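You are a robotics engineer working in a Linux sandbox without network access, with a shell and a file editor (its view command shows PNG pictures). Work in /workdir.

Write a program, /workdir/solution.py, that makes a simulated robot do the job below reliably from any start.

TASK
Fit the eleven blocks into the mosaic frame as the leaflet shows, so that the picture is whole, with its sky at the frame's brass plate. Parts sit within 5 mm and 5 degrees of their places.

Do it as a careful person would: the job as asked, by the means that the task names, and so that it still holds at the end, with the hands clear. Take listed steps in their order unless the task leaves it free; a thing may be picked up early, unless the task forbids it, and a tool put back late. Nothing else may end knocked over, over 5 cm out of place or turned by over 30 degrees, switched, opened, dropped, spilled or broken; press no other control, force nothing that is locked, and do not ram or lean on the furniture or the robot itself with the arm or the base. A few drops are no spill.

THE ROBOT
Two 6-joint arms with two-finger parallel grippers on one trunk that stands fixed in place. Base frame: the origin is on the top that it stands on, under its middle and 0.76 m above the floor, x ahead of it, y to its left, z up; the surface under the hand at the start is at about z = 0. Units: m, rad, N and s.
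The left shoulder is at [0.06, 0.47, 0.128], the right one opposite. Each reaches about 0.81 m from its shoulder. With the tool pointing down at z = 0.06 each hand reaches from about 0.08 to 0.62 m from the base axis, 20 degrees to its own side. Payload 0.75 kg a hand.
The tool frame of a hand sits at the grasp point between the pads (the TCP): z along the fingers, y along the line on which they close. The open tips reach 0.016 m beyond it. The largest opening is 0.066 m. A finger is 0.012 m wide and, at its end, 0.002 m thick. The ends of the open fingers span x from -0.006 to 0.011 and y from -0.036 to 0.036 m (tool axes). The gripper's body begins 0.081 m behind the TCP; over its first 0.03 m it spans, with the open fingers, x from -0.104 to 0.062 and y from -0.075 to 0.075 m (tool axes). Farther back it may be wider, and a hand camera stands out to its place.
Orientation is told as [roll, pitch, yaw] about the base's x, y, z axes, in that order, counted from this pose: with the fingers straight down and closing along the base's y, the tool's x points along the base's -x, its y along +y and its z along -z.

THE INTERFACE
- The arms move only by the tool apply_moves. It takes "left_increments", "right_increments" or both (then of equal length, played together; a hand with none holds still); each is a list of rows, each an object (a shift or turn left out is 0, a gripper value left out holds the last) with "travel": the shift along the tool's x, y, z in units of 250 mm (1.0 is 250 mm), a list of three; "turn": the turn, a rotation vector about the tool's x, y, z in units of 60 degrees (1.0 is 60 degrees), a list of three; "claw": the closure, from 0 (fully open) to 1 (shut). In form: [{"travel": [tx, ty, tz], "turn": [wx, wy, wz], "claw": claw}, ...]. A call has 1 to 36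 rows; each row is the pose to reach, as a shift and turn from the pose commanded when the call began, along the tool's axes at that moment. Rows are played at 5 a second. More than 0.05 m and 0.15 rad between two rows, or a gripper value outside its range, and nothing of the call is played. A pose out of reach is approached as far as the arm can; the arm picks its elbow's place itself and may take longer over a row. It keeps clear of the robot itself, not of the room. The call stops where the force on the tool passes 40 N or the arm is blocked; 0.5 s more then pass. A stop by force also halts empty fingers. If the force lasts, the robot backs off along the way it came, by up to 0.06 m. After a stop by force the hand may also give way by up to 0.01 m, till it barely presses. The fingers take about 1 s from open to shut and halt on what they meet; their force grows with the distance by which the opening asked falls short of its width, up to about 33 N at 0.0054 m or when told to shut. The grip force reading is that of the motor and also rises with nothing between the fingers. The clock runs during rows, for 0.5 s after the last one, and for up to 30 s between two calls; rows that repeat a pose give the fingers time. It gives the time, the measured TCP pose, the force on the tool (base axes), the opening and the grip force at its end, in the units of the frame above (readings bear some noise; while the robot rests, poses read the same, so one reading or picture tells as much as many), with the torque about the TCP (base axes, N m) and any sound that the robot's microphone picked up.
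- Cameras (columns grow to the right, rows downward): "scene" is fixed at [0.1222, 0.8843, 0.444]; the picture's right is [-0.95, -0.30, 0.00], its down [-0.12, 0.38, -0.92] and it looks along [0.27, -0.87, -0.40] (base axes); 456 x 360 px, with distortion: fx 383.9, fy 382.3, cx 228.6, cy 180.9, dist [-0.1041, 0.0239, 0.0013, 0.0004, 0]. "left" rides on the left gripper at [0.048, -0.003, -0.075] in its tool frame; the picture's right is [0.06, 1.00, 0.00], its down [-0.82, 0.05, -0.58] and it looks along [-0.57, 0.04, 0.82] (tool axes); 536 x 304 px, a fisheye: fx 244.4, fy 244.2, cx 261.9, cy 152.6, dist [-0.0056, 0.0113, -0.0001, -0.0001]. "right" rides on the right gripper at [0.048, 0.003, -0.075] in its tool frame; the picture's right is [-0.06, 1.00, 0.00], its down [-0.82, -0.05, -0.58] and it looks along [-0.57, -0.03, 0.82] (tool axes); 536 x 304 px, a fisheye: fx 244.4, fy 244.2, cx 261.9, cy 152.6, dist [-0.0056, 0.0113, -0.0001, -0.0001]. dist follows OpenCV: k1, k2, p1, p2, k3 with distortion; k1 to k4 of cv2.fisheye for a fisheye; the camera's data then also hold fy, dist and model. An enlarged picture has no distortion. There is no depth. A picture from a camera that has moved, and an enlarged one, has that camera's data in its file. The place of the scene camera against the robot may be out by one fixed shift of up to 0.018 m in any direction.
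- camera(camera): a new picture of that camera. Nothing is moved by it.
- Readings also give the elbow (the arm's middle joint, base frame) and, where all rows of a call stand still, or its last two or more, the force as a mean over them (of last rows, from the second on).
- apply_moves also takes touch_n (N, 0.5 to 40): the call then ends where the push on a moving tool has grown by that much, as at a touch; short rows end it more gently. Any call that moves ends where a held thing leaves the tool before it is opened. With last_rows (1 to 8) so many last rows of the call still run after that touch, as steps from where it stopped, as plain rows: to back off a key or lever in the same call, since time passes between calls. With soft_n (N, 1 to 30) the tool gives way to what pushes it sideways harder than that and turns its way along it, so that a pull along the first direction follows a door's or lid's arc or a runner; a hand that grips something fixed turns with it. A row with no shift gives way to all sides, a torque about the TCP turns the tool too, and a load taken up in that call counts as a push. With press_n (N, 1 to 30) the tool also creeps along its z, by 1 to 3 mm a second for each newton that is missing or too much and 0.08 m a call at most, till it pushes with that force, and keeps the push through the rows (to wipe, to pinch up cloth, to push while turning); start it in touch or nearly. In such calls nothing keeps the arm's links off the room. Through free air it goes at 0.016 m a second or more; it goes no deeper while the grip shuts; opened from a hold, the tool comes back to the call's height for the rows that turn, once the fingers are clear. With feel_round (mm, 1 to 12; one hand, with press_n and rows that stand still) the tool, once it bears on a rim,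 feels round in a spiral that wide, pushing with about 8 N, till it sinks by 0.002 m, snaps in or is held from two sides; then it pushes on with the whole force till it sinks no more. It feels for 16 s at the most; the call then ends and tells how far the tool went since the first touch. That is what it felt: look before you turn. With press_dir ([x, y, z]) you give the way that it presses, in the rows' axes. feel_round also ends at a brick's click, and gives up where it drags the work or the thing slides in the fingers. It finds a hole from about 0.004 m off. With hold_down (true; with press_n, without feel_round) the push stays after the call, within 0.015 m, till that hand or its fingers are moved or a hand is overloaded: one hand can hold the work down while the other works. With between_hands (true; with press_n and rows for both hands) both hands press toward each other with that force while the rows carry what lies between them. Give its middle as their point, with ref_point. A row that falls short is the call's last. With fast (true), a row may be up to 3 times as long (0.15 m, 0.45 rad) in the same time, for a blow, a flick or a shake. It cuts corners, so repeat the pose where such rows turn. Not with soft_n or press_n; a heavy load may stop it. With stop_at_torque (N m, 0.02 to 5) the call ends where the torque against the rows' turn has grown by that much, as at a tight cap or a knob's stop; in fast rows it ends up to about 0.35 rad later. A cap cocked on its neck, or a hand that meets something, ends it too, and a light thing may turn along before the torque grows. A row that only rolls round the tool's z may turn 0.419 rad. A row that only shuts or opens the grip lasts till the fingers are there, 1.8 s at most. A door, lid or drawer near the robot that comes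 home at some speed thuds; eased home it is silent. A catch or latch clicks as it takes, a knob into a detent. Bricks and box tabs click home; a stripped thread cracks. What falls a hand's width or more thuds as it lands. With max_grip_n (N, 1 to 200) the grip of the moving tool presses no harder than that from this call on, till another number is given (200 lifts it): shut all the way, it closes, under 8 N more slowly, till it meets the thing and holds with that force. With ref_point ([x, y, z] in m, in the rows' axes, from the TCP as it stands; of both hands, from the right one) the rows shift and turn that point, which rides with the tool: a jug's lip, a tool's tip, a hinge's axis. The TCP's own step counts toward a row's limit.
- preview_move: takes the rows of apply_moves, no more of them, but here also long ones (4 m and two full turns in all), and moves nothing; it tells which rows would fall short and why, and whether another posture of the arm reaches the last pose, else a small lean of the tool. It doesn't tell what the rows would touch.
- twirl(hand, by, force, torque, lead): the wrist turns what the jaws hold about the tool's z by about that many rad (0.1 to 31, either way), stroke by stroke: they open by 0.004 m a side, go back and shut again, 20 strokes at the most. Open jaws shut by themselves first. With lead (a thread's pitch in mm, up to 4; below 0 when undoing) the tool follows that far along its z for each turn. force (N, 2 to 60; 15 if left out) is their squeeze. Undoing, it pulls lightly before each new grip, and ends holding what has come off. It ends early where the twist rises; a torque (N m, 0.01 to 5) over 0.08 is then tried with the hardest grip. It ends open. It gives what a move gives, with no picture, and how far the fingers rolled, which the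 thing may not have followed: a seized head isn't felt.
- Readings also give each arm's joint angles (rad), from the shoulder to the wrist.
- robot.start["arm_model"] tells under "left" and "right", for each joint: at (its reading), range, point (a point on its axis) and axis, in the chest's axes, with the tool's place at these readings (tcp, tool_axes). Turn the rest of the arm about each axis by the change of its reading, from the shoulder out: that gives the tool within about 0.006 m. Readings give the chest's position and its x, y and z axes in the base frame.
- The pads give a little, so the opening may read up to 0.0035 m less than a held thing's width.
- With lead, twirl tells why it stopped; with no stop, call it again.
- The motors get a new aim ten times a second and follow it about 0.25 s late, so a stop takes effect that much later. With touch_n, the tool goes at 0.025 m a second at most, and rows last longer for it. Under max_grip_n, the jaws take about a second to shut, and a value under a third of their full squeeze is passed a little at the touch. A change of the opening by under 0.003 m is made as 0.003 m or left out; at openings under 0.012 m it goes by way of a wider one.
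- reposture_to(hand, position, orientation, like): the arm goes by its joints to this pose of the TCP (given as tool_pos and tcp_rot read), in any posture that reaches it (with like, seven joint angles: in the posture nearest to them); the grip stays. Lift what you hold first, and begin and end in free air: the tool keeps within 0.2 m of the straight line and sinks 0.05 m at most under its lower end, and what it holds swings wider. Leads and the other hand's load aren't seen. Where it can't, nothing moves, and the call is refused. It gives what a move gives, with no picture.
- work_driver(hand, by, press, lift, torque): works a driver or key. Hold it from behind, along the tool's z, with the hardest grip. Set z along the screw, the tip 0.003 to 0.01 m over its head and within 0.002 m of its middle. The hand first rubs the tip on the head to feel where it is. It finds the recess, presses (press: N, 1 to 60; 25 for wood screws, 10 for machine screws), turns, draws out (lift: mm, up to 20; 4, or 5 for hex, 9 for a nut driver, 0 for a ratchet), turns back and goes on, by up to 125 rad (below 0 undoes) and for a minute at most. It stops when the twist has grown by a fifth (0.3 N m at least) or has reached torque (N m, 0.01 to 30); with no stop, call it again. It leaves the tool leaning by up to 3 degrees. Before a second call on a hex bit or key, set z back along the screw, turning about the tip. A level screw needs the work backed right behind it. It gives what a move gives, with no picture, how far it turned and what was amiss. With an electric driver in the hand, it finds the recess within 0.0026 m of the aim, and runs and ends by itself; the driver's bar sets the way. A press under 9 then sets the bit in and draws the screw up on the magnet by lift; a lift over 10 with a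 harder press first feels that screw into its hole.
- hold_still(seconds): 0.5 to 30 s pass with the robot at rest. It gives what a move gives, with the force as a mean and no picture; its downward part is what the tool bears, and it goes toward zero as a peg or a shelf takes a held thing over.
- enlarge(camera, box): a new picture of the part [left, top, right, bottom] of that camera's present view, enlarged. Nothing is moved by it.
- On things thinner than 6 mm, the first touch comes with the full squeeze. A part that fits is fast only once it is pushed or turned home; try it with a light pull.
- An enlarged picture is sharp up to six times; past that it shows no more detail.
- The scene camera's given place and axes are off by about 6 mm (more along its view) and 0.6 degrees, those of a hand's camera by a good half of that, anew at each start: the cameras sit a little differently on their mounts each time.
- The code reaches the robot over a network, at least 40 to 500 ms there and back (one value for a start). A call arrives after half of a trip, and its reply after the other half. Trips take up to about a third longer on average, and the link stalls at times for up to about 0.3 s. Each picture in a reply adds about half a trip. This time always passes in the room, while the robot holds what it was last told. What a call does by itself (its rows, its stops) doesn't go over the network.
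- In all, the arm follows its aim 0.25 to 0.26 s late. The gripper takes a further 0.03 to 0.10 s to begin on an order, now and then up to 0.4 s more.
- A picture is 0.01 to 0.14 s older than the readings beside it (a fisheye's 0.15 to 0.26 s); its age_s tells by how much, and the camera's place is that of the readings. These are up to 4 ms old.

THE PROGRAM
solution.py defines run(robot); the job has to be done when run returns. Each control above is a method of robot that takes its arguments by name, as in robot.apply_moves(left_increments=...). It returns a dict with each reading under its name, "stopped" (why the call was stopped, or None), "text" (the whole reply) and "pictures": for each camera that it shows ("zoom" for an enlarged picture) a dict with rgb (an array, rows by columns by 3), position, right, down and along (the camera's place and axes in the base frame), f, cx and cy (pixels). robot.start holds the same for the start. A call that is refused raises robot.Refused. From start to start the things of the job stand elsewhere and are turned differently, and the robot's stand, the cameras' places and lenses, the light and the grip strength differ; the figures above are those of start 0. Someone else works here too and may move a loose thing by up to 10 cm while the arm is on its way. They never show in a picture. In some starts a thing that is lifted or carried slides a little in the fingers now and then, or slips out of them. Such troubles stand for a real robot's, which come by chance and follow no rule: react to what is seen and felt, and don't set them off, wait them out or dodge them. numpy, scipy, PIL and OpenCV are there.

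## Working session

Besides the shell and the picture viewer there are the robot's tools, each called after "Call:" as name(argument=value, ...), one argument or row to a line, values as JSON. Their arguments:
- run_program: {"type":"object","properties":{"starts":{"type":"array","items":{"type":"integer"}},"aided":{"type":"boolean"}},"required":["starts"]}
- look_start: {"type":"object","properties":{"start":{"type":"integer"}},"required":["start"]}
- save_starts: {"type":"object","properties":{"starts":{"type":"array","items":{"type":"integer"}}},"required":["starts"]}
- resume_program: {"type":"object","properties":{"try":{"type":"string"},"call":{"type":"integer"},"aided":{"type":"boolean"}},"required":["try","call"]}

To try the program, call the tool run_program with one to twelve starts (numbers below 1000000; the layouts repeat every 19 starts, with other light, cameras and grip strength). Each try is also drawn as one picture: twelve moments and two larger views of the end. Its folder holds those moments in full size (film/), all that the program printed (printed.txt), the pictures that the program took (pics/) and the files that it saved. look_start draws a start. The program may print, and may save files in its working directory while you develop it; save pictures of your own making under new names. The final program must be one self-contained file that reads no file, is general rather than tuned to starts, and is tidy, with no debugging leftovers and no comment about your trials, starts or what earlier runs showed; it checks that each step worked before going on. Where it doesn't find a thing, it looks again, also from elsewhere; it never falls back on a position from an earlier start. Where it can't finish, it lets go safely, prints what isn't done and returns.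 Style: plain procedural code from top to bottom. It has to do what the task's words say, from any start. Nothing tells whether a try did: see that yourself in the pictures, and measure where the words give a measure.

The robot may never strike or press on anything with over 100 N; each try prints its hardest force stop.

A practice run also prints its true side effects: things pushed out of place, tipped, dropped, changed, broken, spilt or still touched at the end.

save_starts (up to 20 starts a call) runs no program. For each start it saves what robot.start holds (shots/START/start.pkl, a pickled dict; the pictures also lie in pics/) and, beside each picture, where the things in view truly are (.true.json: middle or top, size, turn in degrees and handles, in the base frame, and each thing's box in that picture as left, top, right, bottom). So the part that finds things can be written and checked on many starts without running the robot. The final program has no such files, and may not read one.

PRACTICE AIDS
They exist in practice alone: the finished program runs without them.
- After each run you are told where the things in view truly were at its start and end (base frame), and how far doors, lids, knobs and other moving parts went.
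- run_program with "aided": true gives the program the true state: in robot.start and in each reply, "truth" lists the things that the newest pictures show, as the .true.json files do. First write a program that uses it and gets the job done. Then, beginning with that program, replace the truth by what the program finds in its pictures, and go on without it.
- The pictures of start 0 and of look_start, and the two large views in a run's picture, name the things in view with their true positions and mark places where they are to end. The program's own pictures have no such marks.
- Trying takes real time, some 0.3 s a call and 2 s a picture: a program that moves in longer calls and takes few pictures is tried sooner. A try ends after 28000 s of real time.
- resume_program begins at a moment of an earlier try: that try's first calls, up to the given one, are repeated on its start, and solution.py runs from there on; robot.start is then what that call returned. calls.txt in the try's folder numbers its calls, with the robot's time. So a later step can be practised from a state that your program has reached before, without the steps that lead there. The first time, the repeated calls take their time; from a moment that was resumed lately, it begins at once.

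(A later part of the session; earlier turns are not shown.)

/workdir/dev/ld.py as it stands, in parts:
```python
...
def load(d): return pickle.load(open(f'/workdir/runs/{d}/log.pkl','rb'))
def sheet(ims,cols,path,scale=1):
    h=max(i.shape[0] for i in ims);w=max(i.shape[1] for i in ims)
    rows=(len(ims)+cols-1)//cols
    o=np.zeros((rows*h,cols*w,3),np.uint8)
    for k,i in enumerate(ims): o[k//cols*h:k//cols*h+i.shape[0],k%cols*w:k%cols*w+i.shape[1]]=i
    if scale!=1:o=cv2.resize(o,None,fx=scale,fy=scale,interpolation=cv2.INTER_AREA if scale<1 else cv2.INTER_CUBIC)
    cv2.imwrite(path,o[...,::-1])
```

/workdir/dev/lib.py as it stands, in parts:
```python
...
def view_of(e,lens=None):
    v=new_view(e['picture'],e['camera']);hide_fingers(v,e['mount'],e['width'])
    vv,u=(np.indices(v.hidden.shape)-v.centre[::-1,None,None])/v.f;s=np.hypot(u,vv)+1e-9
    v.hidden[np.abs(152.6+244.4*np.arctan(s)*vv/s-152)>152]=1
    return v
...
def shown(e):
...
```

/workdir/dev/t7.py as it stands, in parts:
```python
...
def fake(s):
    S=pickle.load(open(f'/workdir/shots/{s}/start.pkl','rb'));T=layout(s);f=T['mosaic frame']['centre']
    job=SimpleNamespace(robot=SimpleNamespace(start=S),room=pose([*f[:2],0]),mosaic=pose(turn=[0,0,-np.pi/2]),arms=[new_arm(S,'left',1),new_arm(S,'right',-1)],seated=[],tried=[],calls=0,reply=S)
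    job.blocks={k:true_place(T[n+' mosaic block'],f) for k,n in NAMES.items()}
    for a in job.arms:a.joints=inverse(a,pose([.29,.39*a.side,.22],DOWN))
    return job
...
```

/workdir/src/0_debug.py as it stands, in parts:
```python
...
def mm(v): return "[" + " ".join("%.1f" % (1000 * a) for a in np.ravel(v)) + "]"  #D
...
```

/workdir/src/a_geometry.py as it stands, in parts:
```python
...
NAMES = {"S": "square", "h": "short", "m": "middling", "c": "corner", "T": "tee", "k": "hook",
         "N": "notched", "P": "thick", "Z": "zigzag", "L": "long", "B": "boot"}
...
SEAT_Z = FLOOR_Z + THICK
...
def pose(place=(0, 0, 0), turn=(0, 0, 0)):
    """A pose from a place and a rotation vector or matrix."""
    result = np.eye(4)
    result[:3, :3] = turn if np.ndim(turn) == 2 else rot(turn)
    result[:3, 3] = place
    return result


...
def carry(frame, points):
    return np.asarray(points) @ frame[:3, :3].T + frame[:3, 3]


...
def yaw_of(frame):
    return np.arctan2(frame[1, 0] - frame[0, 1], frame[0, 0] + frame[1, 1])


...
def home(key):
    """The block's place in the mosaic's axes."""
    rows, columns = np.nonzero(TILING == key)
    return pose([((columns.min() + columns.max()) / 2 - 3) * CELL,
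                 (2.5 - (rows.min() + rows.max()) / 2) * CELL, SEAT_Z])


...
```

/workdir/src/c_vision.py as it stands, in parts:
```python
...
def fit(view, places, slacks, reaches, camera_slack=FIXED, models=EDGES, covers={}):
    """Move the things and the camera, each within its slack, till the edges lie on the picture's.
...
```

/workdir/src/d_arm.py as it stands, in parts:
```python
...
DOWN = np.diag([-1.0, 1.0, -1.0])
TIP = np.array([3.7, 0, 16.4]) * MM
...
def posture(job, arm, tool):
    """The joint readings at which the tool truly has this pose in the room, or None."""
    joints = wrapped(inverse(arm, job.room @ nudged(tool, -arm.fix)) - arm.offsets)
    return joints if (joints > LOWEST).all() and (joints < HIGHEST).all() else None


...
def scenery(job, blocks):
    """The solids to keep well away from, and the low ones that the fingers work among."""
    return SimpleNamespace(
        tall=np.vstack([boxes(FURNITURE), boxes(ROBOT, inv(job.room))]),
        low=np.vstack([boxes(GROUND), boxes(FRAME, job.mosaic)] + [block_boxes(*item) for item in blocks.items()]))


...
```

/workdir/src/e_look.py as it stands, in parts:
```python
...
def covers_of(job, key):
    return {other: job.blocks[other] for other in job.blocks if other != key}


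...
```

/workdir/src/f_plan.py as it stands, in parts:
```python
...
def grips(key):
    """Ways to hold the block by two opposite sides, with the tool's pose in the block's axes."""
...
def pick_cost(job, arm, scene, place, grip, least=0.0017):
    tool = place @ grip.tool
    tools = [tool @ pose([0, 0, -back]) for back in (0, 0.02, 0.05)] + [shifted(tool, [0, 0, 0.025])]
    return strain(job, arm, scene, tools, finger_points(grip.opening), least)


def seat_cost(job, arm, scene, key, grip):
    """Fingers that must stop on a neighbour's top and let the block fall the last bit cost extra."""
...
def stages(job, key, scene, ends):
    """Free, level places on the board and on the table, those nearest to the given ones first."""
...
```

View /workdir/v/a.png

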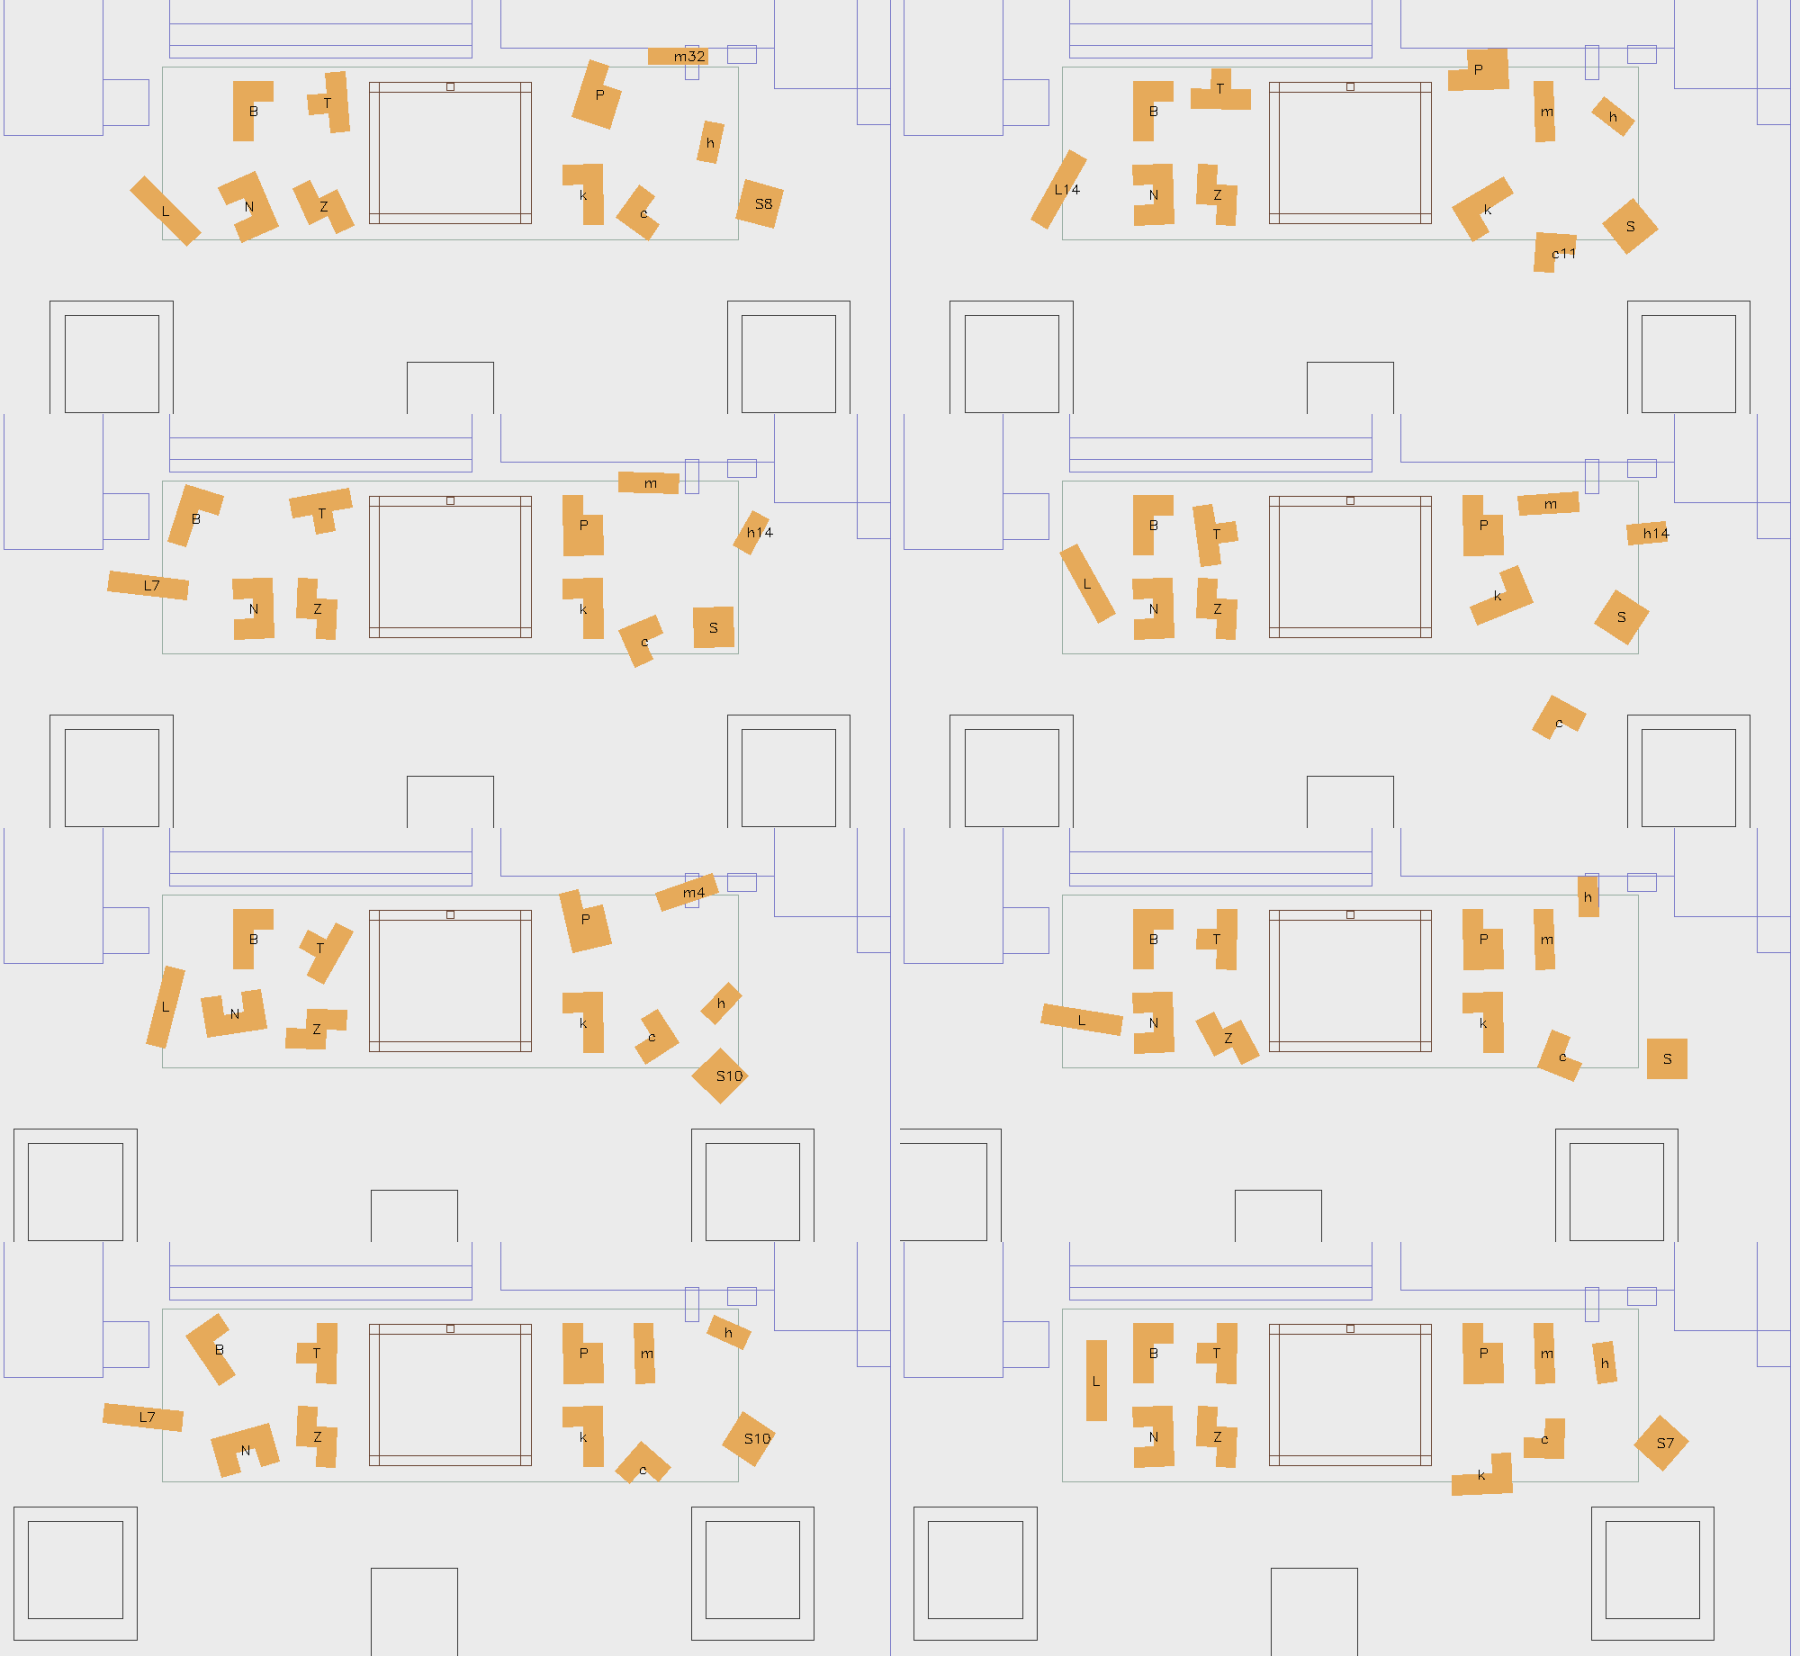

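```bash
cd /workdir/dev && cat > t9.py <<'E'
from t7 import *
s=int(sys.argv[1]);key=sys.argv[2]
job=fake(s)
for k in NAMES:
    if k==key:break
    job.blocks[k]=job.mosaic@home(k);job.seated.append(k)
ev,rest=scenery(job,job.blocks),scenery(job,covers_of(job,key))
def d(g):return "at %s w %.3f yaw %d pitch %d gc %.2f"%(mm(carry(g.tool,TIP)),g.width,round(np.degrees(yaw_of(g.tool@pose(turn=DOWN)))),round(np.degrees(np.arcsin(g.tool[2,0]))),g.cost)
for nm,f in (('take',lambda a,g:pick_cost(job,a,ev,job.blocks[key],g)),('seat',lambda a,g:seat_cost(job,a,rest,key,g))):
    o=sorted([(g.cost+f(a,g),a.name,d(g),mm(posture(job,a,(job.blocks[key] if nm=='take' else job.mosaic@home(key))@g.tool) if posture(job,a,(job.blocks[key] if nm=='take' else job.mosaic@home(key))@g.tool) is not None else 0)) for g in grips(key) for a in job.arms])
    print(nm,sum(x[0]<np.inf for x in o))
    for x in o[:14]:print('  %.2f'%x[0],*x[1:])
print(len(stages(job,key,rest,[job.blocks[key],job.mosaic@home(key)])))
E
python t9.py 8 B
```

```text
take 74
  0.20 left at [14.0 -0.0 -8.5] w 0.027 yaw 90 pitch 0 gc 0.20 [-575.2 356.7 1849.9 0.0 935.0 1973.0]
  0.34 left at [14.0 7.0 -8.5] w 0.027 yaw 90 pitch 0 gc 0.34 [-593.8 349.4 1860.5 0.0 931.7 1954.4]
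  0.37 left at [14.0 -0.0 -7.5] w 0.027 yaw 90 pitch 15 gc 0.37 [-731.3 323.5 1928.1 339.4 854.0 1597.3]
  0.44 left at [14.0 0.0 -7.5] w 0.027 yaw -90 pitch -15 gc 0.44 [-710.4 324.2 1918.9 336.7 856.6 -1520.2]
  0.48 left at [14.0 14.0 -8.5] w 0.027 yaw 90 pitch 0 gc 0.48 [-612.7 342.4 1870.5 0.0 928.7 1935.4]
  0.51 left at [14.0 7.0 -7.5] w 0.027 yaw 90 pitch 15 gc 0.51 [-751.9 319.0 1934.4 340.1 857.6 1576.4]
  0.51 left at [-0.0 -21.0 -7.5] w 0.055 yaw 90 pitch 15 gc 0.51 [-682.7 375.1 1853.6 332.0 863.1 1654.8]
  0.58 left at [14.0 7.0 -7.5] w 0.027 yaw -90 pitch -15 gc 0.58 [-730.9 319.4 1925.7 337.6 860.0 -1541.0]
  0.59 left at [14.0 -7.0 -7.5] w 0.027 yaw 90 pitch 15 gc 0.23 [-710.8 328.3 1921.3 338.6 850.6 1618.1]
  0.62 left at [14.0 21.0 -8.5] w 0.027 yaw 90 pitch 0 gc 0.62 [-632.0 335.7 1880.0 0.0 925.9 1916.2]
  0.65 left at [14.0 14.0 -7.5] w 0.027 yaw 90 pitch 15 gc 0.65 [-772.8 315.0 1940.1 340.5 861.5 1555.6]
  0.65 left at [-0.0 -28.0 -7.5] w 0.055 yaw 90 pitch 15 gc 0.65 [-663.7 380.7 1845.2 330.6 860.8 1674.7]
  0.72 left at [14.0 14.0 -7.5] w 0.027 yaw 90 pitch -15 gc 0.72 [-469.4 417.7 1782.0 -258.5 1085.6 2216.4]
  0.72 left at [14.0 14.0 -7.5] w 0.027 yaw -90 pitch -15 gc 0.72 [-751.5 314.9 1932.0 338.2 863.7 -1561.9]
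seat 158
  1.21 right at [14.0 -7.0 -8.5] w 0.027 yaw 90 pitch 0 gc 0.06 [1045.7 445.7 1670.1 0.0 1025.8 1045.7]
  1.21 right at [14.0 -7.0 -8.5] w 0.027 yaw -90 pitch 0 gc 0.06 [1062.4 435.4 1685.6 0.0 1020.6 -2079.2]
  1.35 right at [14.0 -0.0 -8.5] w 0.027 yaw 90 pitch 0 gc 0.20 [1030.3 455.7 1654.9 0.0 1031.0 1030.3]
  1.35 right at [14.0 0.0 -8.5] w 0.027 yaw -90 pitch 0 gc 0.20 [1046.6 445.1 1670.9 0.0 1025.6 -2095.0]
  1.38 right at [14.0 -7.0 -7.5] w 0.027 yaw -90 pitch 15 gc 0.23 [1197.9 382.3 1793.4 -314.5 893.3 -1754.5]
  1.38 right at [14.0 -7.0 -7.5] w 0.027 yaw 90 pitch 15 gc 0.23 [930.3 544.5 1543.8 222.8 1220.2 835.9]
  1.45 right at [14.0 -7.0 -7.5] w 0.027 yaw -90 pitch -15 gc 0.30 [944.1 529.4 1560.7 225.5 1215.8 -2293.6]
  1.45 right at [14.0 -7.0 -7.5] w 0.027 yaw 90 pitch -15 gc 0.30 [1179.6 386.0 1780.1 -311.0 897.7 1365.0]
  1.49 right at [-0.0 -21.0 -8.5] w 0.055 yaw -90 pitch 0 gc 0.34 [1111.2 451.9 1660.6 0.0 1029.1 -2030.4]
  1.49 right at [14.0 7.0 -8.5] w 0.027 yaw 90 pitch 0 gc 0.34 [1015.1 465.9 1639.2 0.0 1036.4 1015.1]
  1.49 right at [-0.0 -21.0 -8.5] w 0.055 yaw 90 pitch 0 gc 0.34 [1094.3 461.3 1646.3 0.0 1034.0 1094.3]
  1.49 right at [14.0 7.0 -8.5] w 0.027 yaw -90 pitch 0 gc 0.34 [1031.2 455.1 1655.8 0.0 1030.7 -2110.4]
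  1.52 right at [14.0 -0.0 -7.5] w 0.027 yaw 90 pitch 15 gc 0.37 [917.0 556.5 1524.4 219.8 1229.9 825.7]
  1.52 right at [14.0 0.0 -7.5] w 0.027 yaw -90 pitch 15 gc 0.37 [1179.9 389.5 1782.8 -312.5 892.0 -1773.9]
640
```

```bash
cd /workdir/dev && tail -5 ../runs/016_start8/printed.txt | cut -c1-200; grep -v inch ../runs/016_start8/printed.txt | awk '$1>=809' | cut -c1-170 | head -40; cat ld.py; python - <<'E'
from lib import *
ims=[]
for r,c in (('016_start0',[196,116]),('016_start2',[226,449,565]),('016_start8',[207,344])):
    L=load(r);ims+=[shown(e) for e in L if e['tag']=='view' and e['call'] in c]
ims+=[shown([e for e in L if e['tag']=='view'][-1])]
sheet(ims,4,'../v/a.png',0.85)
E
```

```text
856 1069s SEAT L [0.7 0.2 3.3 16.3 143.3 -13.1] [11.5 11.1 -4.8 -4.4]
856 1069s SETBACK the long block cannot be gripped
856 1069s SEAT L [0.7 0.2 3.3 16.3 143.3 -13.1] [11.5 11.1 -4.8 -4.4]
856 1069s SETBACK the long block cannot be gripped
857 1089s END ShmcTkNPZ
809 1009s    frame [np.float64(0.71)] 0.97 0.25 [0.5 0.5 0.3 2.3 2.3 2.1] moved [0.4 -0.5 -0.2 3.3 1.9 -0.2]
809 1009s   sight Z 0.87 moved [-1.2 -1.2 0.4 10.4 13.1 3.8] off [-0.5 -1.9 0.9] yaw 0.2 tilt 1.1/0
809 1009s SEAT Z [1.0 -0.4 0.9 -9.1 16.7 3.7] [1.0 1.5 1.0 1.2 0.8 0.3 0.8 0.5]
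809 1009s plan L left cost 1.23 at [0.0 -0.0 -8.5] width 0.027 yaw 180 pitch 0 stage None
811 1016s   sight L 0.87 moved [-7.0 -4.3 7.2 -17.3 -6.3 3.8] off [-4.1 -3.0 3.0] yaw 0.1 tilt 7.3/6
813 1018s   sight L 0.92 moved [0.7 0.1 0.5 8.6 15.7 -3.6] off [-3.5 -2.8 3.5] yaw -0.0 tilt 7.0/6
821 1027s   at grip [0.4 -0.3 0.5 7.7 9.9 -2.2]
824 1030s    load L 0.96 width 0.0262 slid [1.2 0.2 -0.0 -8.4 1.5 1.7] off [-2.8 -3.1 3.6] yaw 0.1 tilt 7.3/7
827 1038s    load L 0.62 width 0.0262 slid [0.1 -0.2 -0.8 6.1 -26.5 5.5] off [-0.7 -1.6 1.6] yaw -0.1 tilt 2.1/1
827 1038s    frame [np.float64(0.76)] 0.9 0.03 [0.7 0.7 0.5 4.3 4.2 3.6] moved [0.7 -0.8 0.3 -4.5 3.9 -2.5]
827 1038s    NOW [-2.8 -2.2 33.0 -3.1 32.1 -3.9] off [-0.1 -2.5 2.0] yaw -0.2 tilt 1.8/1
827 1038s   entry [-1.5 -5.0 10.9] room [2.9]
832 1043s    load L 0.72 width 0.0262 slid [-0.2 0.2 0.8 -6.2 24.0 -5.4] off [0.2 -2.9 0.5] yaw 0.0 tilt 2.1/3
832 1043s    frame [np.float64(0.81)] 0.91 0.03 [0.7 0.7 0.5 4.5 4.4 3.2] moved [-0.1 0.8 0.4 -3.1 2.3 0.8]
832 1043s    NOW [-1.4 -6.0 23.9 -8.6 -38.9 18.5] off [0.1 -2.2 0.9] yaw 0.1 tilt 2.3/3
832 1043s   entry [-1.3 -4.9 11.7] room [2.9]
836 1047s    load L 0.62 width 0.0262 slid [0.0 -0.0 0.0 8.2 3.8 0.1] off [-0.1 -1.6 0.5] yaw -0.3 tilt 0.7/1
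836 1047s    frame [np.float64(0.87)] 0.86 0.03 [0.6 0.7 0.4 4.8 4.5 3.1] moved [0.0 -0.1 0.2 1.7 0.9 -1.4]
836 1047s    NOW [-3.4 -6.1 11.7 2.4 13.7 10.2] off [-0.1 -1.8 0.7] yaw -0.4 tilt 0.8/1
836 1047s   rise [8.5]
848 1060s    load L 0.61 width 0.0262 slid [0.1 0.0 0.0 8.5 -12.8 -2.6] off [-0.2 -1.7 1.0] yaw 0.1 tilt 1.3/0
848 1060s    frame [np.float64(0.85)] 0.8 0.03 [0.6 0.7 0.4 4.4 4.0 4.5] moved [-0.2 -0.2 -0.2 -2.0 -3.0 3.5]
848 1060s    NOW [0.8 -0.1 8.8 21.4 11.3 5.1] off [-0.3 -1.9 0.8] yaw 0.3 tilt 1.4/0
856 1069s    frame [np.float64(0.79)] 0.96 0.07 [0.7 0.7 0.4 3.9 3.7 3.0] moved [0.1 -1.3 -0.4 7.2 -2.5 -1.7]
856 1069s   sight L 0.62 moved [-0.5 -0.1 -6.7 131.2 -19.3 -16.6] off [0.4 -1.3 3.5] yaw -0.8 tilt 8.3/0
856 1069s SEAT L [0.7 0.2 3.3 16.3 143.3 -13.1] [11.5 11.1 -4.8 -4.4]
856 1069s SETBACK the long block cannot be gripped
856 1069s SEAT L [0.7 0.2 3.3 16.3 143.3 -13.1] [11.5 11.1 -4.8 -4.4]
856 1069s SETBACK the long block cannot be gripped
856 1069s SEAT L [0.7 0.2 3.3 16.3 143.3 -13.1] [11.5 11.1 -4.8 -4.4]
856 1069s SETBACK the long block cannot be gripped
856 1069s SEAT L [0.7 0.2 3.3 16.3 143.3 -13.1] [11.5 11.1 -4.8 -4.4]
856 1069s SETBACK the long block cannot be gripped
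856 1069s SEAT L [0.7 0.2 3.3 16.3 143.3 -13.1] [11.5 11.1 -4.8 -4.4]
856 1069s SETBACK the long block cannot be gripped
856 1069s SEAT L [0.7 0.2 3.3 16.3 143.3 -13.1] [11.5 11.1 -4.8 -4.4]
856 1069s SETBACK the long block cannot be gripped
856 1069s SEAT L [0.7 0.2 3.3 16.3 143.3 -13.1] [11.5 11.1 -4.8 -4.4]
856 1069s SETBACK the long block cannot be gripped
856 1069s SEAT L [0.7 0.2 3.3 16.3 143.3 -13.1] [11.5 11.1 -4.8 -4.4]
import pickle,numpy as np,cv2,sys
np.set_printoptions(precision=4,suppress=True,linewidth=170)
def load(d): return pickle.load(open(f'/workdir/runs/{d}/log.pkl','rb'))
def sheet(ims,cols,path,scale=1):
    h=max(i.shape[0] for i in ims);w=max(i.shape[1] for i in ims)
    rows=(len(ims)+cols-1)//cols
    o=np.zeros((rows*h,cols*w,3),np.uint8)
    for k,i in enumerate(ims): o[k//cols*h:k//cols*h+i.shape[0],k%cols*w:k%cols*w+i.shape[1]]=i
    if scale!=1:o=cv2.resize(o,None,fx=scale,fy=scale,interpolation=cv2.INTER_AREA if scale<1 else cv2.INTER_CUBIC)
    cv2.imwrite(path,o[...,::-1])
```

View /workdir/v/a.png

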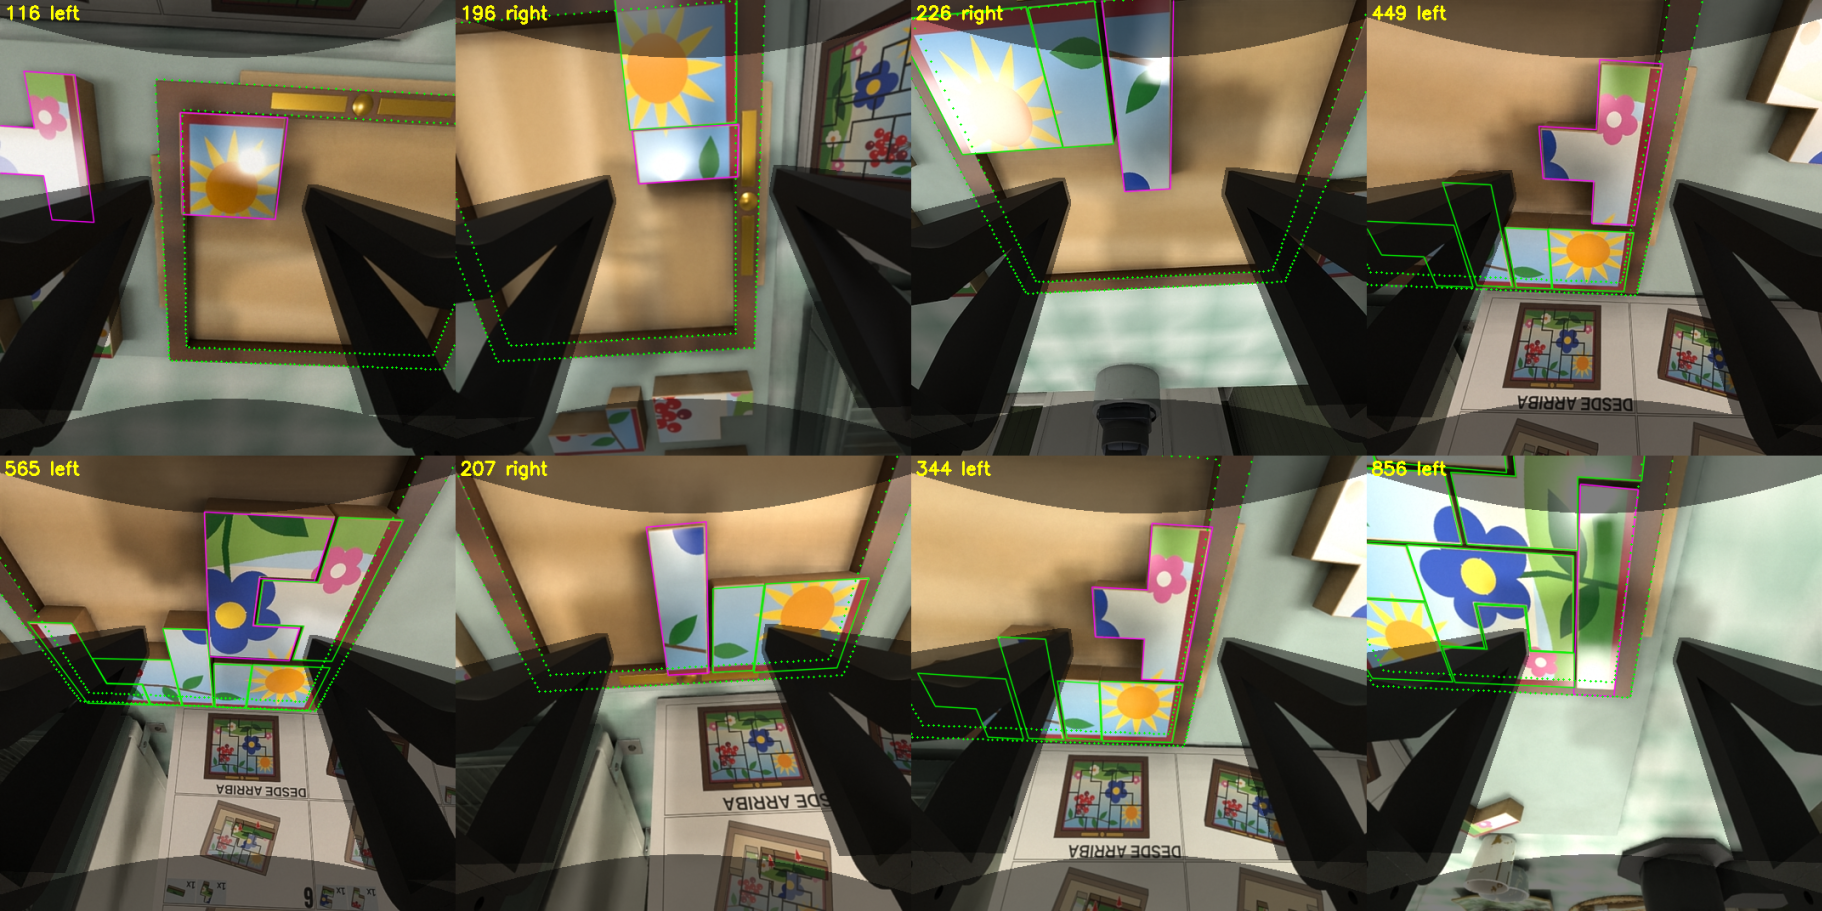

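```bash
cd /workdir/dev && cat > r1.py <<'E'
from lib import *
rows=[]
for r in ('016_start0','016_start2','016_start8'):
    L=load(r)
    V=[e for e in L if e['tag']=='view' and 'frame_fit' in e and len(e['seated'])>=1]
    if r[-1]=='8':print({k:v for k,v in V[-1]['truth'].items() if 'square' in k or 'frame' in k})
    for e in V[::3]:
        v=view_of(e);ff=e['frame_fit'];v.camera=ff.camera
        cov={k:p for k,p in e['blocks'].items() if k not in e['seated']}
        cov.update({k:p for k,p in e['found'].items()})
        pl=dict(ff.places);sl={k:np.array([.002,.002,1e-6,1e-6,1e-6,.03]) for k in pl};sl['frame']=np.array([1e-6,1e-6,.003,1e-6,1e-6,1e-6])
        for k in e['seated']:
            p=pl[k];pl[k]=pose([*p[:2,3],SEAT_Z],[0,0,yaw_of(p)])
        q=fit(v,pl,sl,[4,3,2.5,2.5,2.5],np.array([.005]*3+[.02]*3),covers=cov)
        if q.share['frame']>.12: rows.append((q.places['frame'][2,3]*1e3,q.share['frame'],len(e['seated']),q.camera[2,3]-ff.camera[2,3]));print(r,e['call'],e['held'],'%.2f share %.2f n %d dz %.2f'%(rows[-1][0],rows[-1][1],rows[-1][2],rows[-1][3]*1e3))
print(np.median(rows,0))
E
python r1.py | tail -50
```

```text
016_start0 138 h -0.30 share 0.32 n 1 dz -0.22
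016_start0 161 h -0.77 share 0.32 n 1 dz -0.54
016_start0 177 h -0.87 share 0.32 n 1 dz -0.61
016_start2 125 h -0.11 share 0.38 n 1 dz 0.07
016_start2 144 h -0.13 share 0.25 n 1 dz 0.01
016_start2 203 m -0.28 share 0.17 n 2 dz -0.18
016_start2 226 None -0.46 share 0.33 n 2 dz -0.48
016_start2 248 None -0.38 share 0.30 n 2 dz -0.42
016_start2 294 None -0.69 share 0.29 n 2 dz -0.61
016_start2 319 c -0.08 share 0.21 n 3 dz -0.29
016_start2 491 k -0.27 share 0.14 n 5 dz -0.51
016_start2 512 k -1.09 share 0.16 n 5 dz -0.98
{'square mosaic block': {'name': 'square mosaic block', 'centre': [0.357, 0.022, 0.031], 'size': [0.055, 0.055, 0.02], 'yaw': -90.0, 'tilt': 0, 'foot_top_z': [0.021, 0.041]}, 'mosaic frame': {'name': 'mosaic frame', 'centre': [0.301, -0.049, 0.021], 'size': [0.225, 0.197, 0.024], 'yaw': -90.0, 'tilt': 0, 'foot_top_z': [0.009, 0.034]}}
016_start8 86 h -0.03 share 0.43 n 1 dz 0.05
016_start8 109 h -0.04 share 0.26 n 1 dz -0.23
016_start8 122 h -0.21 share 0.30 n 1 dz -0.32
016_start8 144 h -0.12 share 0.35 n 1 dz -0.07
016_start8 165 None -0.02 share 0.53 n 1 dz -0.03
016_start8 209 None -0.30 share 0.30 n 2 dz -0.29
016_start8 229 m 0.76 share 0.13 n 2 dz 0.61
016_start8 247 None -1.31 share 0.32 n 2 dz -1.24
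016_start8 274 c -0.17 share 0.21 n 3 dz -1.38
016_start8 391 None 0.57 share 0.14 n 4 dz -1.05
016_start8 434 None 0.88 share 0.14 n 4 dz -1.45
016_start8 507 k -0.67 share 0.13 n 5 dz -0.40
016_start8 533 None -0.18 share 0.28 n 5 dz -0.73
016_start8 715 Z -0.54 share 0.13 n 8 dz -0.57
016_start8 737 Z -0.59 share 0.13 n 8 dz -0.68
016_start8 759 Z -0.22 share 0.13 n 8 dz -0.81
016_start8 781 Z -0.20 share 0.15 n 8 dz -0.82
016_start8 809 None -0.48 share 0.25 n 8 dz -0.66
[-0.242   0.2554  2.     -0.0005]
```

```bash
cd /workdir && awk '$1>=84 && $1<=165' runs/016_start8/printed.txt | sed 's/\[np.float64(\([0-9.]*\))\]/\1/' | cut -c1-175 | head -120
```

```text
86 155s    load h 0.91 width 0.0541 slid [-0.1 -0.0 -0.1 0.5 -2.5 2.7] off [-2.1 1.5 -0.0] yaw -0.1 tilt 0.2/2
86 155s    frame 0.79 0.91 0.43 [0.4 0.5 0.2 2.5 2.4 1.2] moved [1.2 -2.1 0.7 -1.4 1.3 -5.8]
86 155s    NOW [1.6 1.1 36.7 -1.7 -5.6 -6.9] off [-0.9 -0.6 0.7] yaw -0.4 tilt 0.3/2
86 155s   entry [2.1 -0.0 -0.6] room [3.7]
86 155s       inch [-0.7 0.1 -11.6 12.8 -7.9 6.3] step [0.0 7.3 34.7 24.1 -50.4 -36.8] [-5.3, -5.3, 0.9]
87 156s       inch [1.9 0.9 -0.0 -0.9 0.6 4.2] step [0.0 0.0 0.0 -2.2 -7.9 3.4] [1.2, 2.4, 3.9]
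88 158s       inch [0.3 0.6 0.1 -2.6 3.4 10.7] step [0.0 -0.0 0.0 1.7 -1.6 -4.5] [2.7, 1.6, 0.9]
89 159s       inch [0.1 0.5 0.1 -2.5 5.2 11.7] step [0.0 -0.0 0.0 2.3 0.0 -4.7] [0.2, -0.8, 1.6]
91 160s    load h 0.9 width 0.0541 slid [-0.0 0.0 0.0 -0.0 -2.3 -1.1] off [-0.2 -0.5 0.3] yaw 0.4 tilt 0.8/2
91 160s    frame 0.8 0.85 0.35 [0.5 0.6 0.2 3.2 3.2 1.4] moved [-0.1 -0.1 0.1 -0.0 -3.3 -1.0]
91 160s    NOW [1.5 1.9 25.5 15.1 6.4 -11.9] off [-0.3 -0.6 0.5] yaw 0.3 tilt 0.9/2
91 160s   entry [2.0 -0.0 -0.6] room [3.7]
91 160s       inch [-1.4 0.1 0.1 1.5 8.3 11.3] step [0.0 -0.0 -0.0 6.4 4.8 -7.3] [2.4, 2.5, 1.1]
92 161s       inch [1.6 1.0 0.1 1.2 4.8 6.2] step [0.0 0.0 0.0 0.0 -7.1 3.7] [-4.8, -5.1, -0.6]
93 162s       inch [-0.4 -0.1 -4.0 -6.3 13.5 11.7] step [0.0 7.9 -0.0 3.2 0.0 -2.4] [-0.7, -3.0, -0.6]
94 164s       inch [-0.4 -0.3 -4.1 -9.3 13.6 10.2] step [0.0 8.1 0.0 1.4 0.0 0.0] [-3.5, -3.7, 1.3]
96 165s    load h 0.91 width 0.0541 slid [0.2 -0.0 -0.1 1.4 2.2 -0.3] off [-1.1 -0.3 0.1] yaw 0.4 tilt 0.2/2
96 165s    frame 0.79 0.78 0.28 [0.6 0.7 0.2 3.6 3.9 1.6] moved [0.1 -0.0 -0.1 1.1 -0.9 0.4]
96 165s    NOW [1.4 1.1 16.0 4.5 0.6 -10.4] off [-1.0 -0.4 0.0] yaw 0.4 tilt 0.3/2
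96 165s   rise [1.0]
96 165s       inch [-1.4 0.1 0.1 8.2 -3.0 10.4] step [0.0 0.0 0.0 6.0 4.4 -14.3] [-0.7, -2.6, 2.0]
97 166s       inch [1.1 0.7 0.1 7.3 -4.2 5.1] step [0.0 -0.0 -0.0 0.0 -5.9 -6.8] [-4.7, -5.0, -0.7]
98 167s       inch [-1.1 -0.4 0.1 3.0 10.4 2.3] step [0.0 -0.0 0.0 2.1 4.8 0.0] [2.2, 1.9, 1.1]
99 168s       inch [-0.7 -0.5 0.1 1.8 7.9 2.8] step [0.0 0.0 0.0 0.0 3.9 0.0] [3.0, 2.1, 0.9]
100 170s       inch [-0.6 -0.4 0.1 1.5 8.1 2.8] step [0.0 -0.0 0.0 0.0 3.5 0.0] [2.7, 2.2, 2.2]
101 171s       inch [-0.6 -0.4 0.1 2.2 8.3 0.8] step [0.0 0.0 -0.0 0.0 3.4 2.6] [2.4, 1.9, 0.5]
102 172s       inch [0.9 0.4 0.1 6.2 4.6 -0.7] step [0.0 0.0 -0.0 0.0 -4.2 1.9] [-2.0, -0.8, 0.8]
103 173s       inch [-1.4 -0.9 0.1 0.2 10.3 6.8] step [0.0 0.0 0.0 0.0 7.4 -2.0] [3.2, 2.4, 2.3]
104 174s       inch [1.4 0.9 0.1 7.1 3.5 -4.7] step [0.0 -0.0 0.0 0.0 -7.4 4.9] [-2.3, -2.6, 0.9]
105 175s       inch [-0.9 -0.6 0.1 1.4 11.7 2.2] step [0.0 -0.0 -0.0 0.0 4.9 2.6] [1.4, 2.5, 1.7]
106 176s       inch [-0.9 -0.4 -4.0 -4.0 14.3 2.7] step [0.0 8.3 0.0 2.9 0.0 0.0] [0.3, 0.1, 0.2]
107 177s       inch [-0.9 -0.5 0.0 1.4 11.3 2.7] step [0.0 -0.0 0.0 0.0 4.7 1.9] [0.5, 0.9, 4.2]
109 178s    load h 0.83 width 0.0541 slid [-0.1 0.0 0.1 0.1 -1.2 1.3] off [-0.7 -0.5 0.1] yaw -0.1 tilt 0.5/2
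109 178s    frame 0.73 0.77 0.26 [0.5 0.7 0.2 3.6 3.6 1.6] moved [0.1 0.3 0.0 -0.6 -1.4 -0.5]
109 178s    NOW [1.3 0.6 11.1 9.9 -3.8 -3.0] off [-0.5 -0.2 0.1] yaw -0.2 tilt 0.6/2
109 178s SETBACK the short block caught on the rim
111 181s    load h 0.91 width 0.0541 slid [-0.0 -0.0 -0.0 -0.2 -2.1 1.4] off [0.2 -0.1 0.0] yaw -0.2 tilt 0.8/2
113 182s    load h 0.91 width 0.0541 slid [0.0 -0.0 0.0 0.0 -1.7 -0.2] off [-0.4 0.4 0.2] yaw 0.0 tilt 0.1/1
113 182s    frame 0.79 0.89 0.39 [0.4 0.5 0.2 2.8 2.5 1.2] moved [-0.1 -0.3 -0.1 -0.6 4.7 0.5]
113 182s    NOW [0.9 1.4 34.1 -2.8 -1.6 1.4] off [-0.6 0.1 0.1] yaw 0.1 tilt 0.2/1
113 182s   entry [2.0 -0.0 -0.6] room [3.7]
113 182s       inch [-1.0 -0.6 -9.0 8.8 -9.0 -2.0] step [0.0 0.0 37.9 22.8 -49.3 -29.5] [1.1, 0.2, 3.6]
114 184s       inch [0.5 1.6 -0.5 -1.1 0.6 0.5] step [0.0 2.7 -0.0 6.8 -6.6 -4.9] [0.6, 0.9, 2.8]
115 185s       inch [1.0 1.4 2.5 -1.4 -2.2 -3.1] step [0.0 -3.5 -0.0 2.9 -5.4 1.5] [-3.8, -3.9, 1.4]
116 186s       inch [-0.3 0.3 1.4 -6.3 0.6 0.4] step [3.1 -3.6 0.0 -8.6 0.0 12.2] [3.0, 4.3, -4.6]
118 187s    load h 0.9 width 0.0541 slid [-0.0 0.0 0.0 -1.0 -1.8 -1.5] off [-0.5 -0.5 0.8] yaw 0.1 tilt 0.9/2
118 187s    frame 0.81 0.87 0.33 [0.5 0.6 0.2 3.2 3.1 1.4] moved [-0.1 0.3 -0.1 0.1 -2.1 -0.5]
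118 187s    NOW [1.2 1.6 23.6 16.0 5.4 1.1] off [-0.6 -0.2 0.6] yaw 0.1 tilt 1.0/2
118 187s   entry [2.0 -0.0 -0.6] room [3.7]
118 187s       inch [-1.3 -0.4 0.1 -0.1 11.5 -1.7] step [0.0 0.0 -0.0 3.1 5.6 6.6] [4.6, 5.6, -3.0]
119 189s       inch [2.1 0.6 0.1 3.0 0.5 2.3] step [0.0 -0.0 -0.0 -3.4 -8.2 5.9] [-3.5, -3.5, -2.4]
120 190s       inch [-1.0 -0.4 -4.0 -5.8 13.7 7.2] step [0.0 7.6 0.0 3.1 2.5 0.0] [2.3, 2.9, -1.3]
122 191s    load h 0.88 width 0.0541 slid [0.2 0.0 -0.1 3.4 1.4 3.2] off [-0.8 0.1 0.3] yaw -0.4 tilt 0.5/2
122 191s    frame 0.79 0.75 0.3 [0.5 0.6 0.2 3.4 3.1 1.5] moved [0.2 -0.3 -0.0 1.9 0.2 0.5]
122 191s    NOW [2.2 0.4 17.3 -5.9 -4.9 -6.0] off [-0.6 -0.2 0.3] yaw -0.3 tilt 0.4/2
122 191s   rise [1.0]
122 191s       inch [-0.6 1.2 0.2 15.5 -14.9 6.0] step [0.0 -0.0 0.0 8.8 -1.8 -16.8] [-4.9, -6.6, 0.7]
123 193s       inch [0.3 1.3 0.2 12.5 -8.8 -1.5] step [0.0 0.0 -0.0 6.3 -5.0 -6.3] [-6.3, -6.7, 0.7]
124 194s       inch [-0.6 0.6 0.2 10.9 -6.6 -4.1] step [0.0 0.0 -0.0 5.3 0.0 -2.0] [-1.1, -1.9, 1.9]
125 195s       inch [-0.1 0.8 0.2 12.6 -8.1 -5.0] step [0.0 -0.0 0.0 5.2 -2.2 -1.7] [-3.6, -4.0, -0.2]
126 196s       inch [-0.1 0.7 0.2 12.6 -8.1 -5.0] step [0.0 -0.0 -0.0 4.6 -2.0 -1.3] [-4.3, -2.8, 0.0]
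127 197s       inch [-0.1 0.6 0.2 10.5 -8.2 -5.1] step [0.0 0.0 0.0 4.1 -1.8 0.0] [-3.2, -2.1, 0.3]
128 198s       inch [-0.5 0.0 -3.9 4.7 -3.2 -5.1] step [0.0 7.8 -0.0 3.7 -1.9 -2.0] [-2.8, -2.5, 0.1]
129 199s       inch [-0.4 -1.0 0.1 4.7 -4.3 -6.1] step [0.0 0.0 0.0 -4.1 3.5 7.5] [-2.7, -4.0, 1.7]
130 200s       inch [-0.2 -0.9 0.1 4.4 -4.9 -4.6] step [0.0 0.0 -0.0 -4.4 2.7 5.9] [-0.5, -0.8, 0.6]
131 202s       inch [-0.1 -0.8 0.1 5.1 -4.7 -4.6] step [0.0 0.0 0.0 -4.0 2.2 5.7] [-1.0, -1.5, 0.2]
132 203s       inch [-0.1 -0.8 0.1 4.9 -6.3 -5.6] step [0.0 -0.0 0.0 -4.3 2.0 6.2] [-0.6, -0.7, 0.9]
133 204s       inch [0.2 -0.7 0.0 4.4 -6.0 -5.6] step [0.0 -0.0 -0.0 -4.3 0.0 6.0] [-0.5, -0.6, -0.4]
135 205s    load h 0.9 width 0.0541 slid [-0.1 0.0 0.1 1.7 -0.6 1.8] off [-0.5 -0.7 0.1] yaw 0.3 tilt 0.4/2
135 205s    frame 0.81 0.77 0.27 [0.5 0.6 0.2 3.5 3.7 1.6] moved [-0.0 0.1 0.3 0.9 -0.6 0.1]
135 205s    NOW [0.6 0.4 12.4 -5.6 -3.4 5.6] off [-0.6 -0.5 0.4] yaw 0.3 tilt 0.4/2
135 205s SETBACK the short block caught on the rim
137 207s    load h 0.92 width 0.0541 slid [-0.1 -0.0 -0.0 -0.9 -1.2 -1.0] off [0.1 0.1 0.7] yaw -0.3 tilt 0.5/2
139 209s    load h 0.91 width 0.0541 slid [0.0 -0.0 -0.0 -0.5 -0.9 -0.1] off [0.1 -0.3 1.1] yaw -0.0 tilt 0.0/1
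139 209s    frame 0.74 0.81 0.41 [0.4 0.5 0.2 2.7 2.4 1.2] moved [-0.2 0.2 -0.3 -2.9 2.7 -0.3]
139 209s    NOW [-0.8 0.9 34.7 -3.0 -2.6 -0.5] off [-0.1 -0.2 0.7] yaw -0.0 tilt 0.2/1
139 209s   entry [2.0 -0.0 -0.7] room [3.7]
139 209s       inch [-1.1 -2.4 -9.6 9.9 -9.2 -0.2] step [0.0 -0.0 38.1 15.5 -45.4 -25.8] [8.0, 8.0, -1.5]
140 210s       inch [0.3 -1.9 -4.6 -1.6 2.1 -2.5] step [0.0 7.5 -0.0 -9.0 0.0 7.6] [3.7, 3.5, 1.8]
141 212s       inch [-0.6 0.7 1.1 13.8 2.9 5.0] step [-4.8 0.0 0.0 22.4 3.0 -25.3] [-2.6, -2.5, 1.2]
142 213s       inch [-0.8 -0.4 -0.3 -0.1 -2.5 -5.2] step [0.0 0.0 0.0 0.0 3.2 0.0] [-1.4, -0.6, 0.3]
144 214s    load h 0.9 width 0.0541 slid [-0.1 0.0 0.1 -1.2 -1.4 -2.8] off [-1.1 0.4 -0.2] yaw 0.4 tilt 0.4/1
144 214s    frame 0.78 0.82 0.35 [0.5 0.6 0.2 3.3 3.3 1.4] moved [0.0 -0.0 0.2 -1.9 -3.0 -0.8]
144 214s    NOW [0.6 2.1 25.9 8.5 3.3 5.8] off [-1.0 0.4 -0.1] yaw 0.3 tilt 0.5/1
144 214s   entry [1.9 -0.0 -0.5] room [3.8]
144 214s       inch [-2.1 -0.7 0.1 5.2 1.2 -6.3] step [0.0 -0.0 0.0 4.4 7.8 -2.4] [0.8, 1.4, 1.3]
145 215s       inch [1.5 0.6 0.1 8.6 -9.3 -12.5] step [0.0 0.0 0.0 -1.8 -7.8 4.2] [-4.5, -5.9, 0.4]
146 216s       inch [-0.4 -0.9 -4.0 -2.0 1.9 -8.1] step [0.0 7.1 -0.0 -2.2 0.0 4.5] [-1.3, -1.0, 1.1]
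147 218s       inch [-0.5 -1.0 -4.1 -3.3 1.0 -6.5] step [0.0 7.3 -0.0 -2.4 0.0 2.6] [-1.8, -2.7, 0.9]
149 219s    load h 0.84 width 0.0541 slid [0.1 -0.0 -0.1 -0.3 0.1 1.8] off [-1.0 -0.1 0.2] yaw 0.3 tilt 1.1/2
149 219s    frame 0.74 0.74 0.28 [0.5 0.7 0.2 3.6 3.7 1.6] moved [0.1 -0.2 0.1 4.0 1.6 0.9]
149 219s    NOW [2.3 -0.1 15.3 -12.9 -10.6 6.9] off [-1.0 -0.2 0.3] yaw 0.4 tilt 1.0/2
149 219s   rise [1.0]
149 219s       inch [-0.3 1.0 0.1 18.4 -19.5 -7.0] step [0.0 0.0 -0.0 6.9 -2.5 -5.1] [-4.7, -4.7, 0.7]
150 220s       inch [1.6 0.4 0.1 12.6 -23.6 -9.0] step [0.0 0.0 -0.0 -3.1 -7.8 1.3] [-4.6, -5.9, 0.7]
151 221s       inch [-0.4 -0.8 -4.0 4.2 -12.7 -6.6] step [0.0 6.7 0.0 -2.3 0.0 0.0] [-1.2, -1.3, 0.0]
152 222s       inch [-0.9 -0.6 -4.1 1.7 -6.6 -10.6] step [0.0 7.7 -0.0 1.3 0.0 2.9] [-0.7, -0.5, 2.6]
153 224s       inch [-0.5 -0.5 -0.0 5.8 -11.0 -8.1] step [0.0 -0.0 -0.0 0.0 2.6 4.1] [-0.4, -1.0, 4.6]
154 225s       inch [-0.6 -0.7 -4.1 2.4 -9.0 -3.9] step [0.0 7.5 0.0 0.0 0.0 -3.1] [-1.6, -1.8, 0.7]
155 226s       inch [-0.1 -1.2 -3.5 0.6 -6.5 -15.0] step [0.0 5.7 0.0 -5.3 0.0 12.3] [-2.2, -2.1, 2.2]
157 227s    load h 0.84 width 0.0541 slid [-0.1 -0.0 0.1 -0.4 -0.7 -1.8] off [-0.6 -0.1 -0.2] yaw -0.4 tilt 1.9/2
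157 227s    frame 0.74 0.84 0.21 [0.6 0.9 0.3 5.4 5.0 2.2] moved [-0.0 0.0 0.4 -3.4 -6.0 -1.6]
157 227s    NOW [2.5 -0.7 1.2 -17.4 -26.0 9.0] off [-0.5 -0.2 0.2] yaw -0.5 tilt 1.8/2
157 227s       inch [2.2 4.5 -0.2 26.0 -17.4 -9.0] step [0.0 4.8 0.0 19.9 -22.3 -14.5] [-6.6, -6.5, 2.9]
158 228s       inch [2.4 1.1 0.6 8.4 -17.2 -2.7] step [0.0 0.0 -0.0 -1.3 -12.2 -4.0] [-9.4, -10.6, 4.4]
159 230s       inch [2.4 1.0 0.7 10.6 -14.6 -3.2] step [0.0 -0.0 -0.0 -1.6 -11.6 -2.3] [-5.9, -6.8, 4.4]
161 232s       inch [-1.6 -0.2 11.6 -0.7 12.2 -5.4] step [0.0 -24.0 -0.0 -2.2 19.1 22.9] [-2.3, -2.0, 1.3]
165 236s    frame 0.85 0.96 0.53 [0.4 0.4 0.2 2.1 2.1 1.0] moved [-0.5 0.2 -0.6 3.3 8.6 1.6]
165 236s   sight h 0.88 moved [1.6 0.3 -1.4 40.2 35.0 0.7] off [-0.5 -0.1 -1.1] yaw 0.3 tilt 3.2/0
165 236s SEAT h [-1.6 1.0 -1.1 -47.9 28.6 5.4] [-2.0 0.6 -0.2 -2.8]
165 236s plan m right cost 1.35 at [-0.0 -0.0 -8.5] width 0.027 yaw 90 pitch 0 stage None
```

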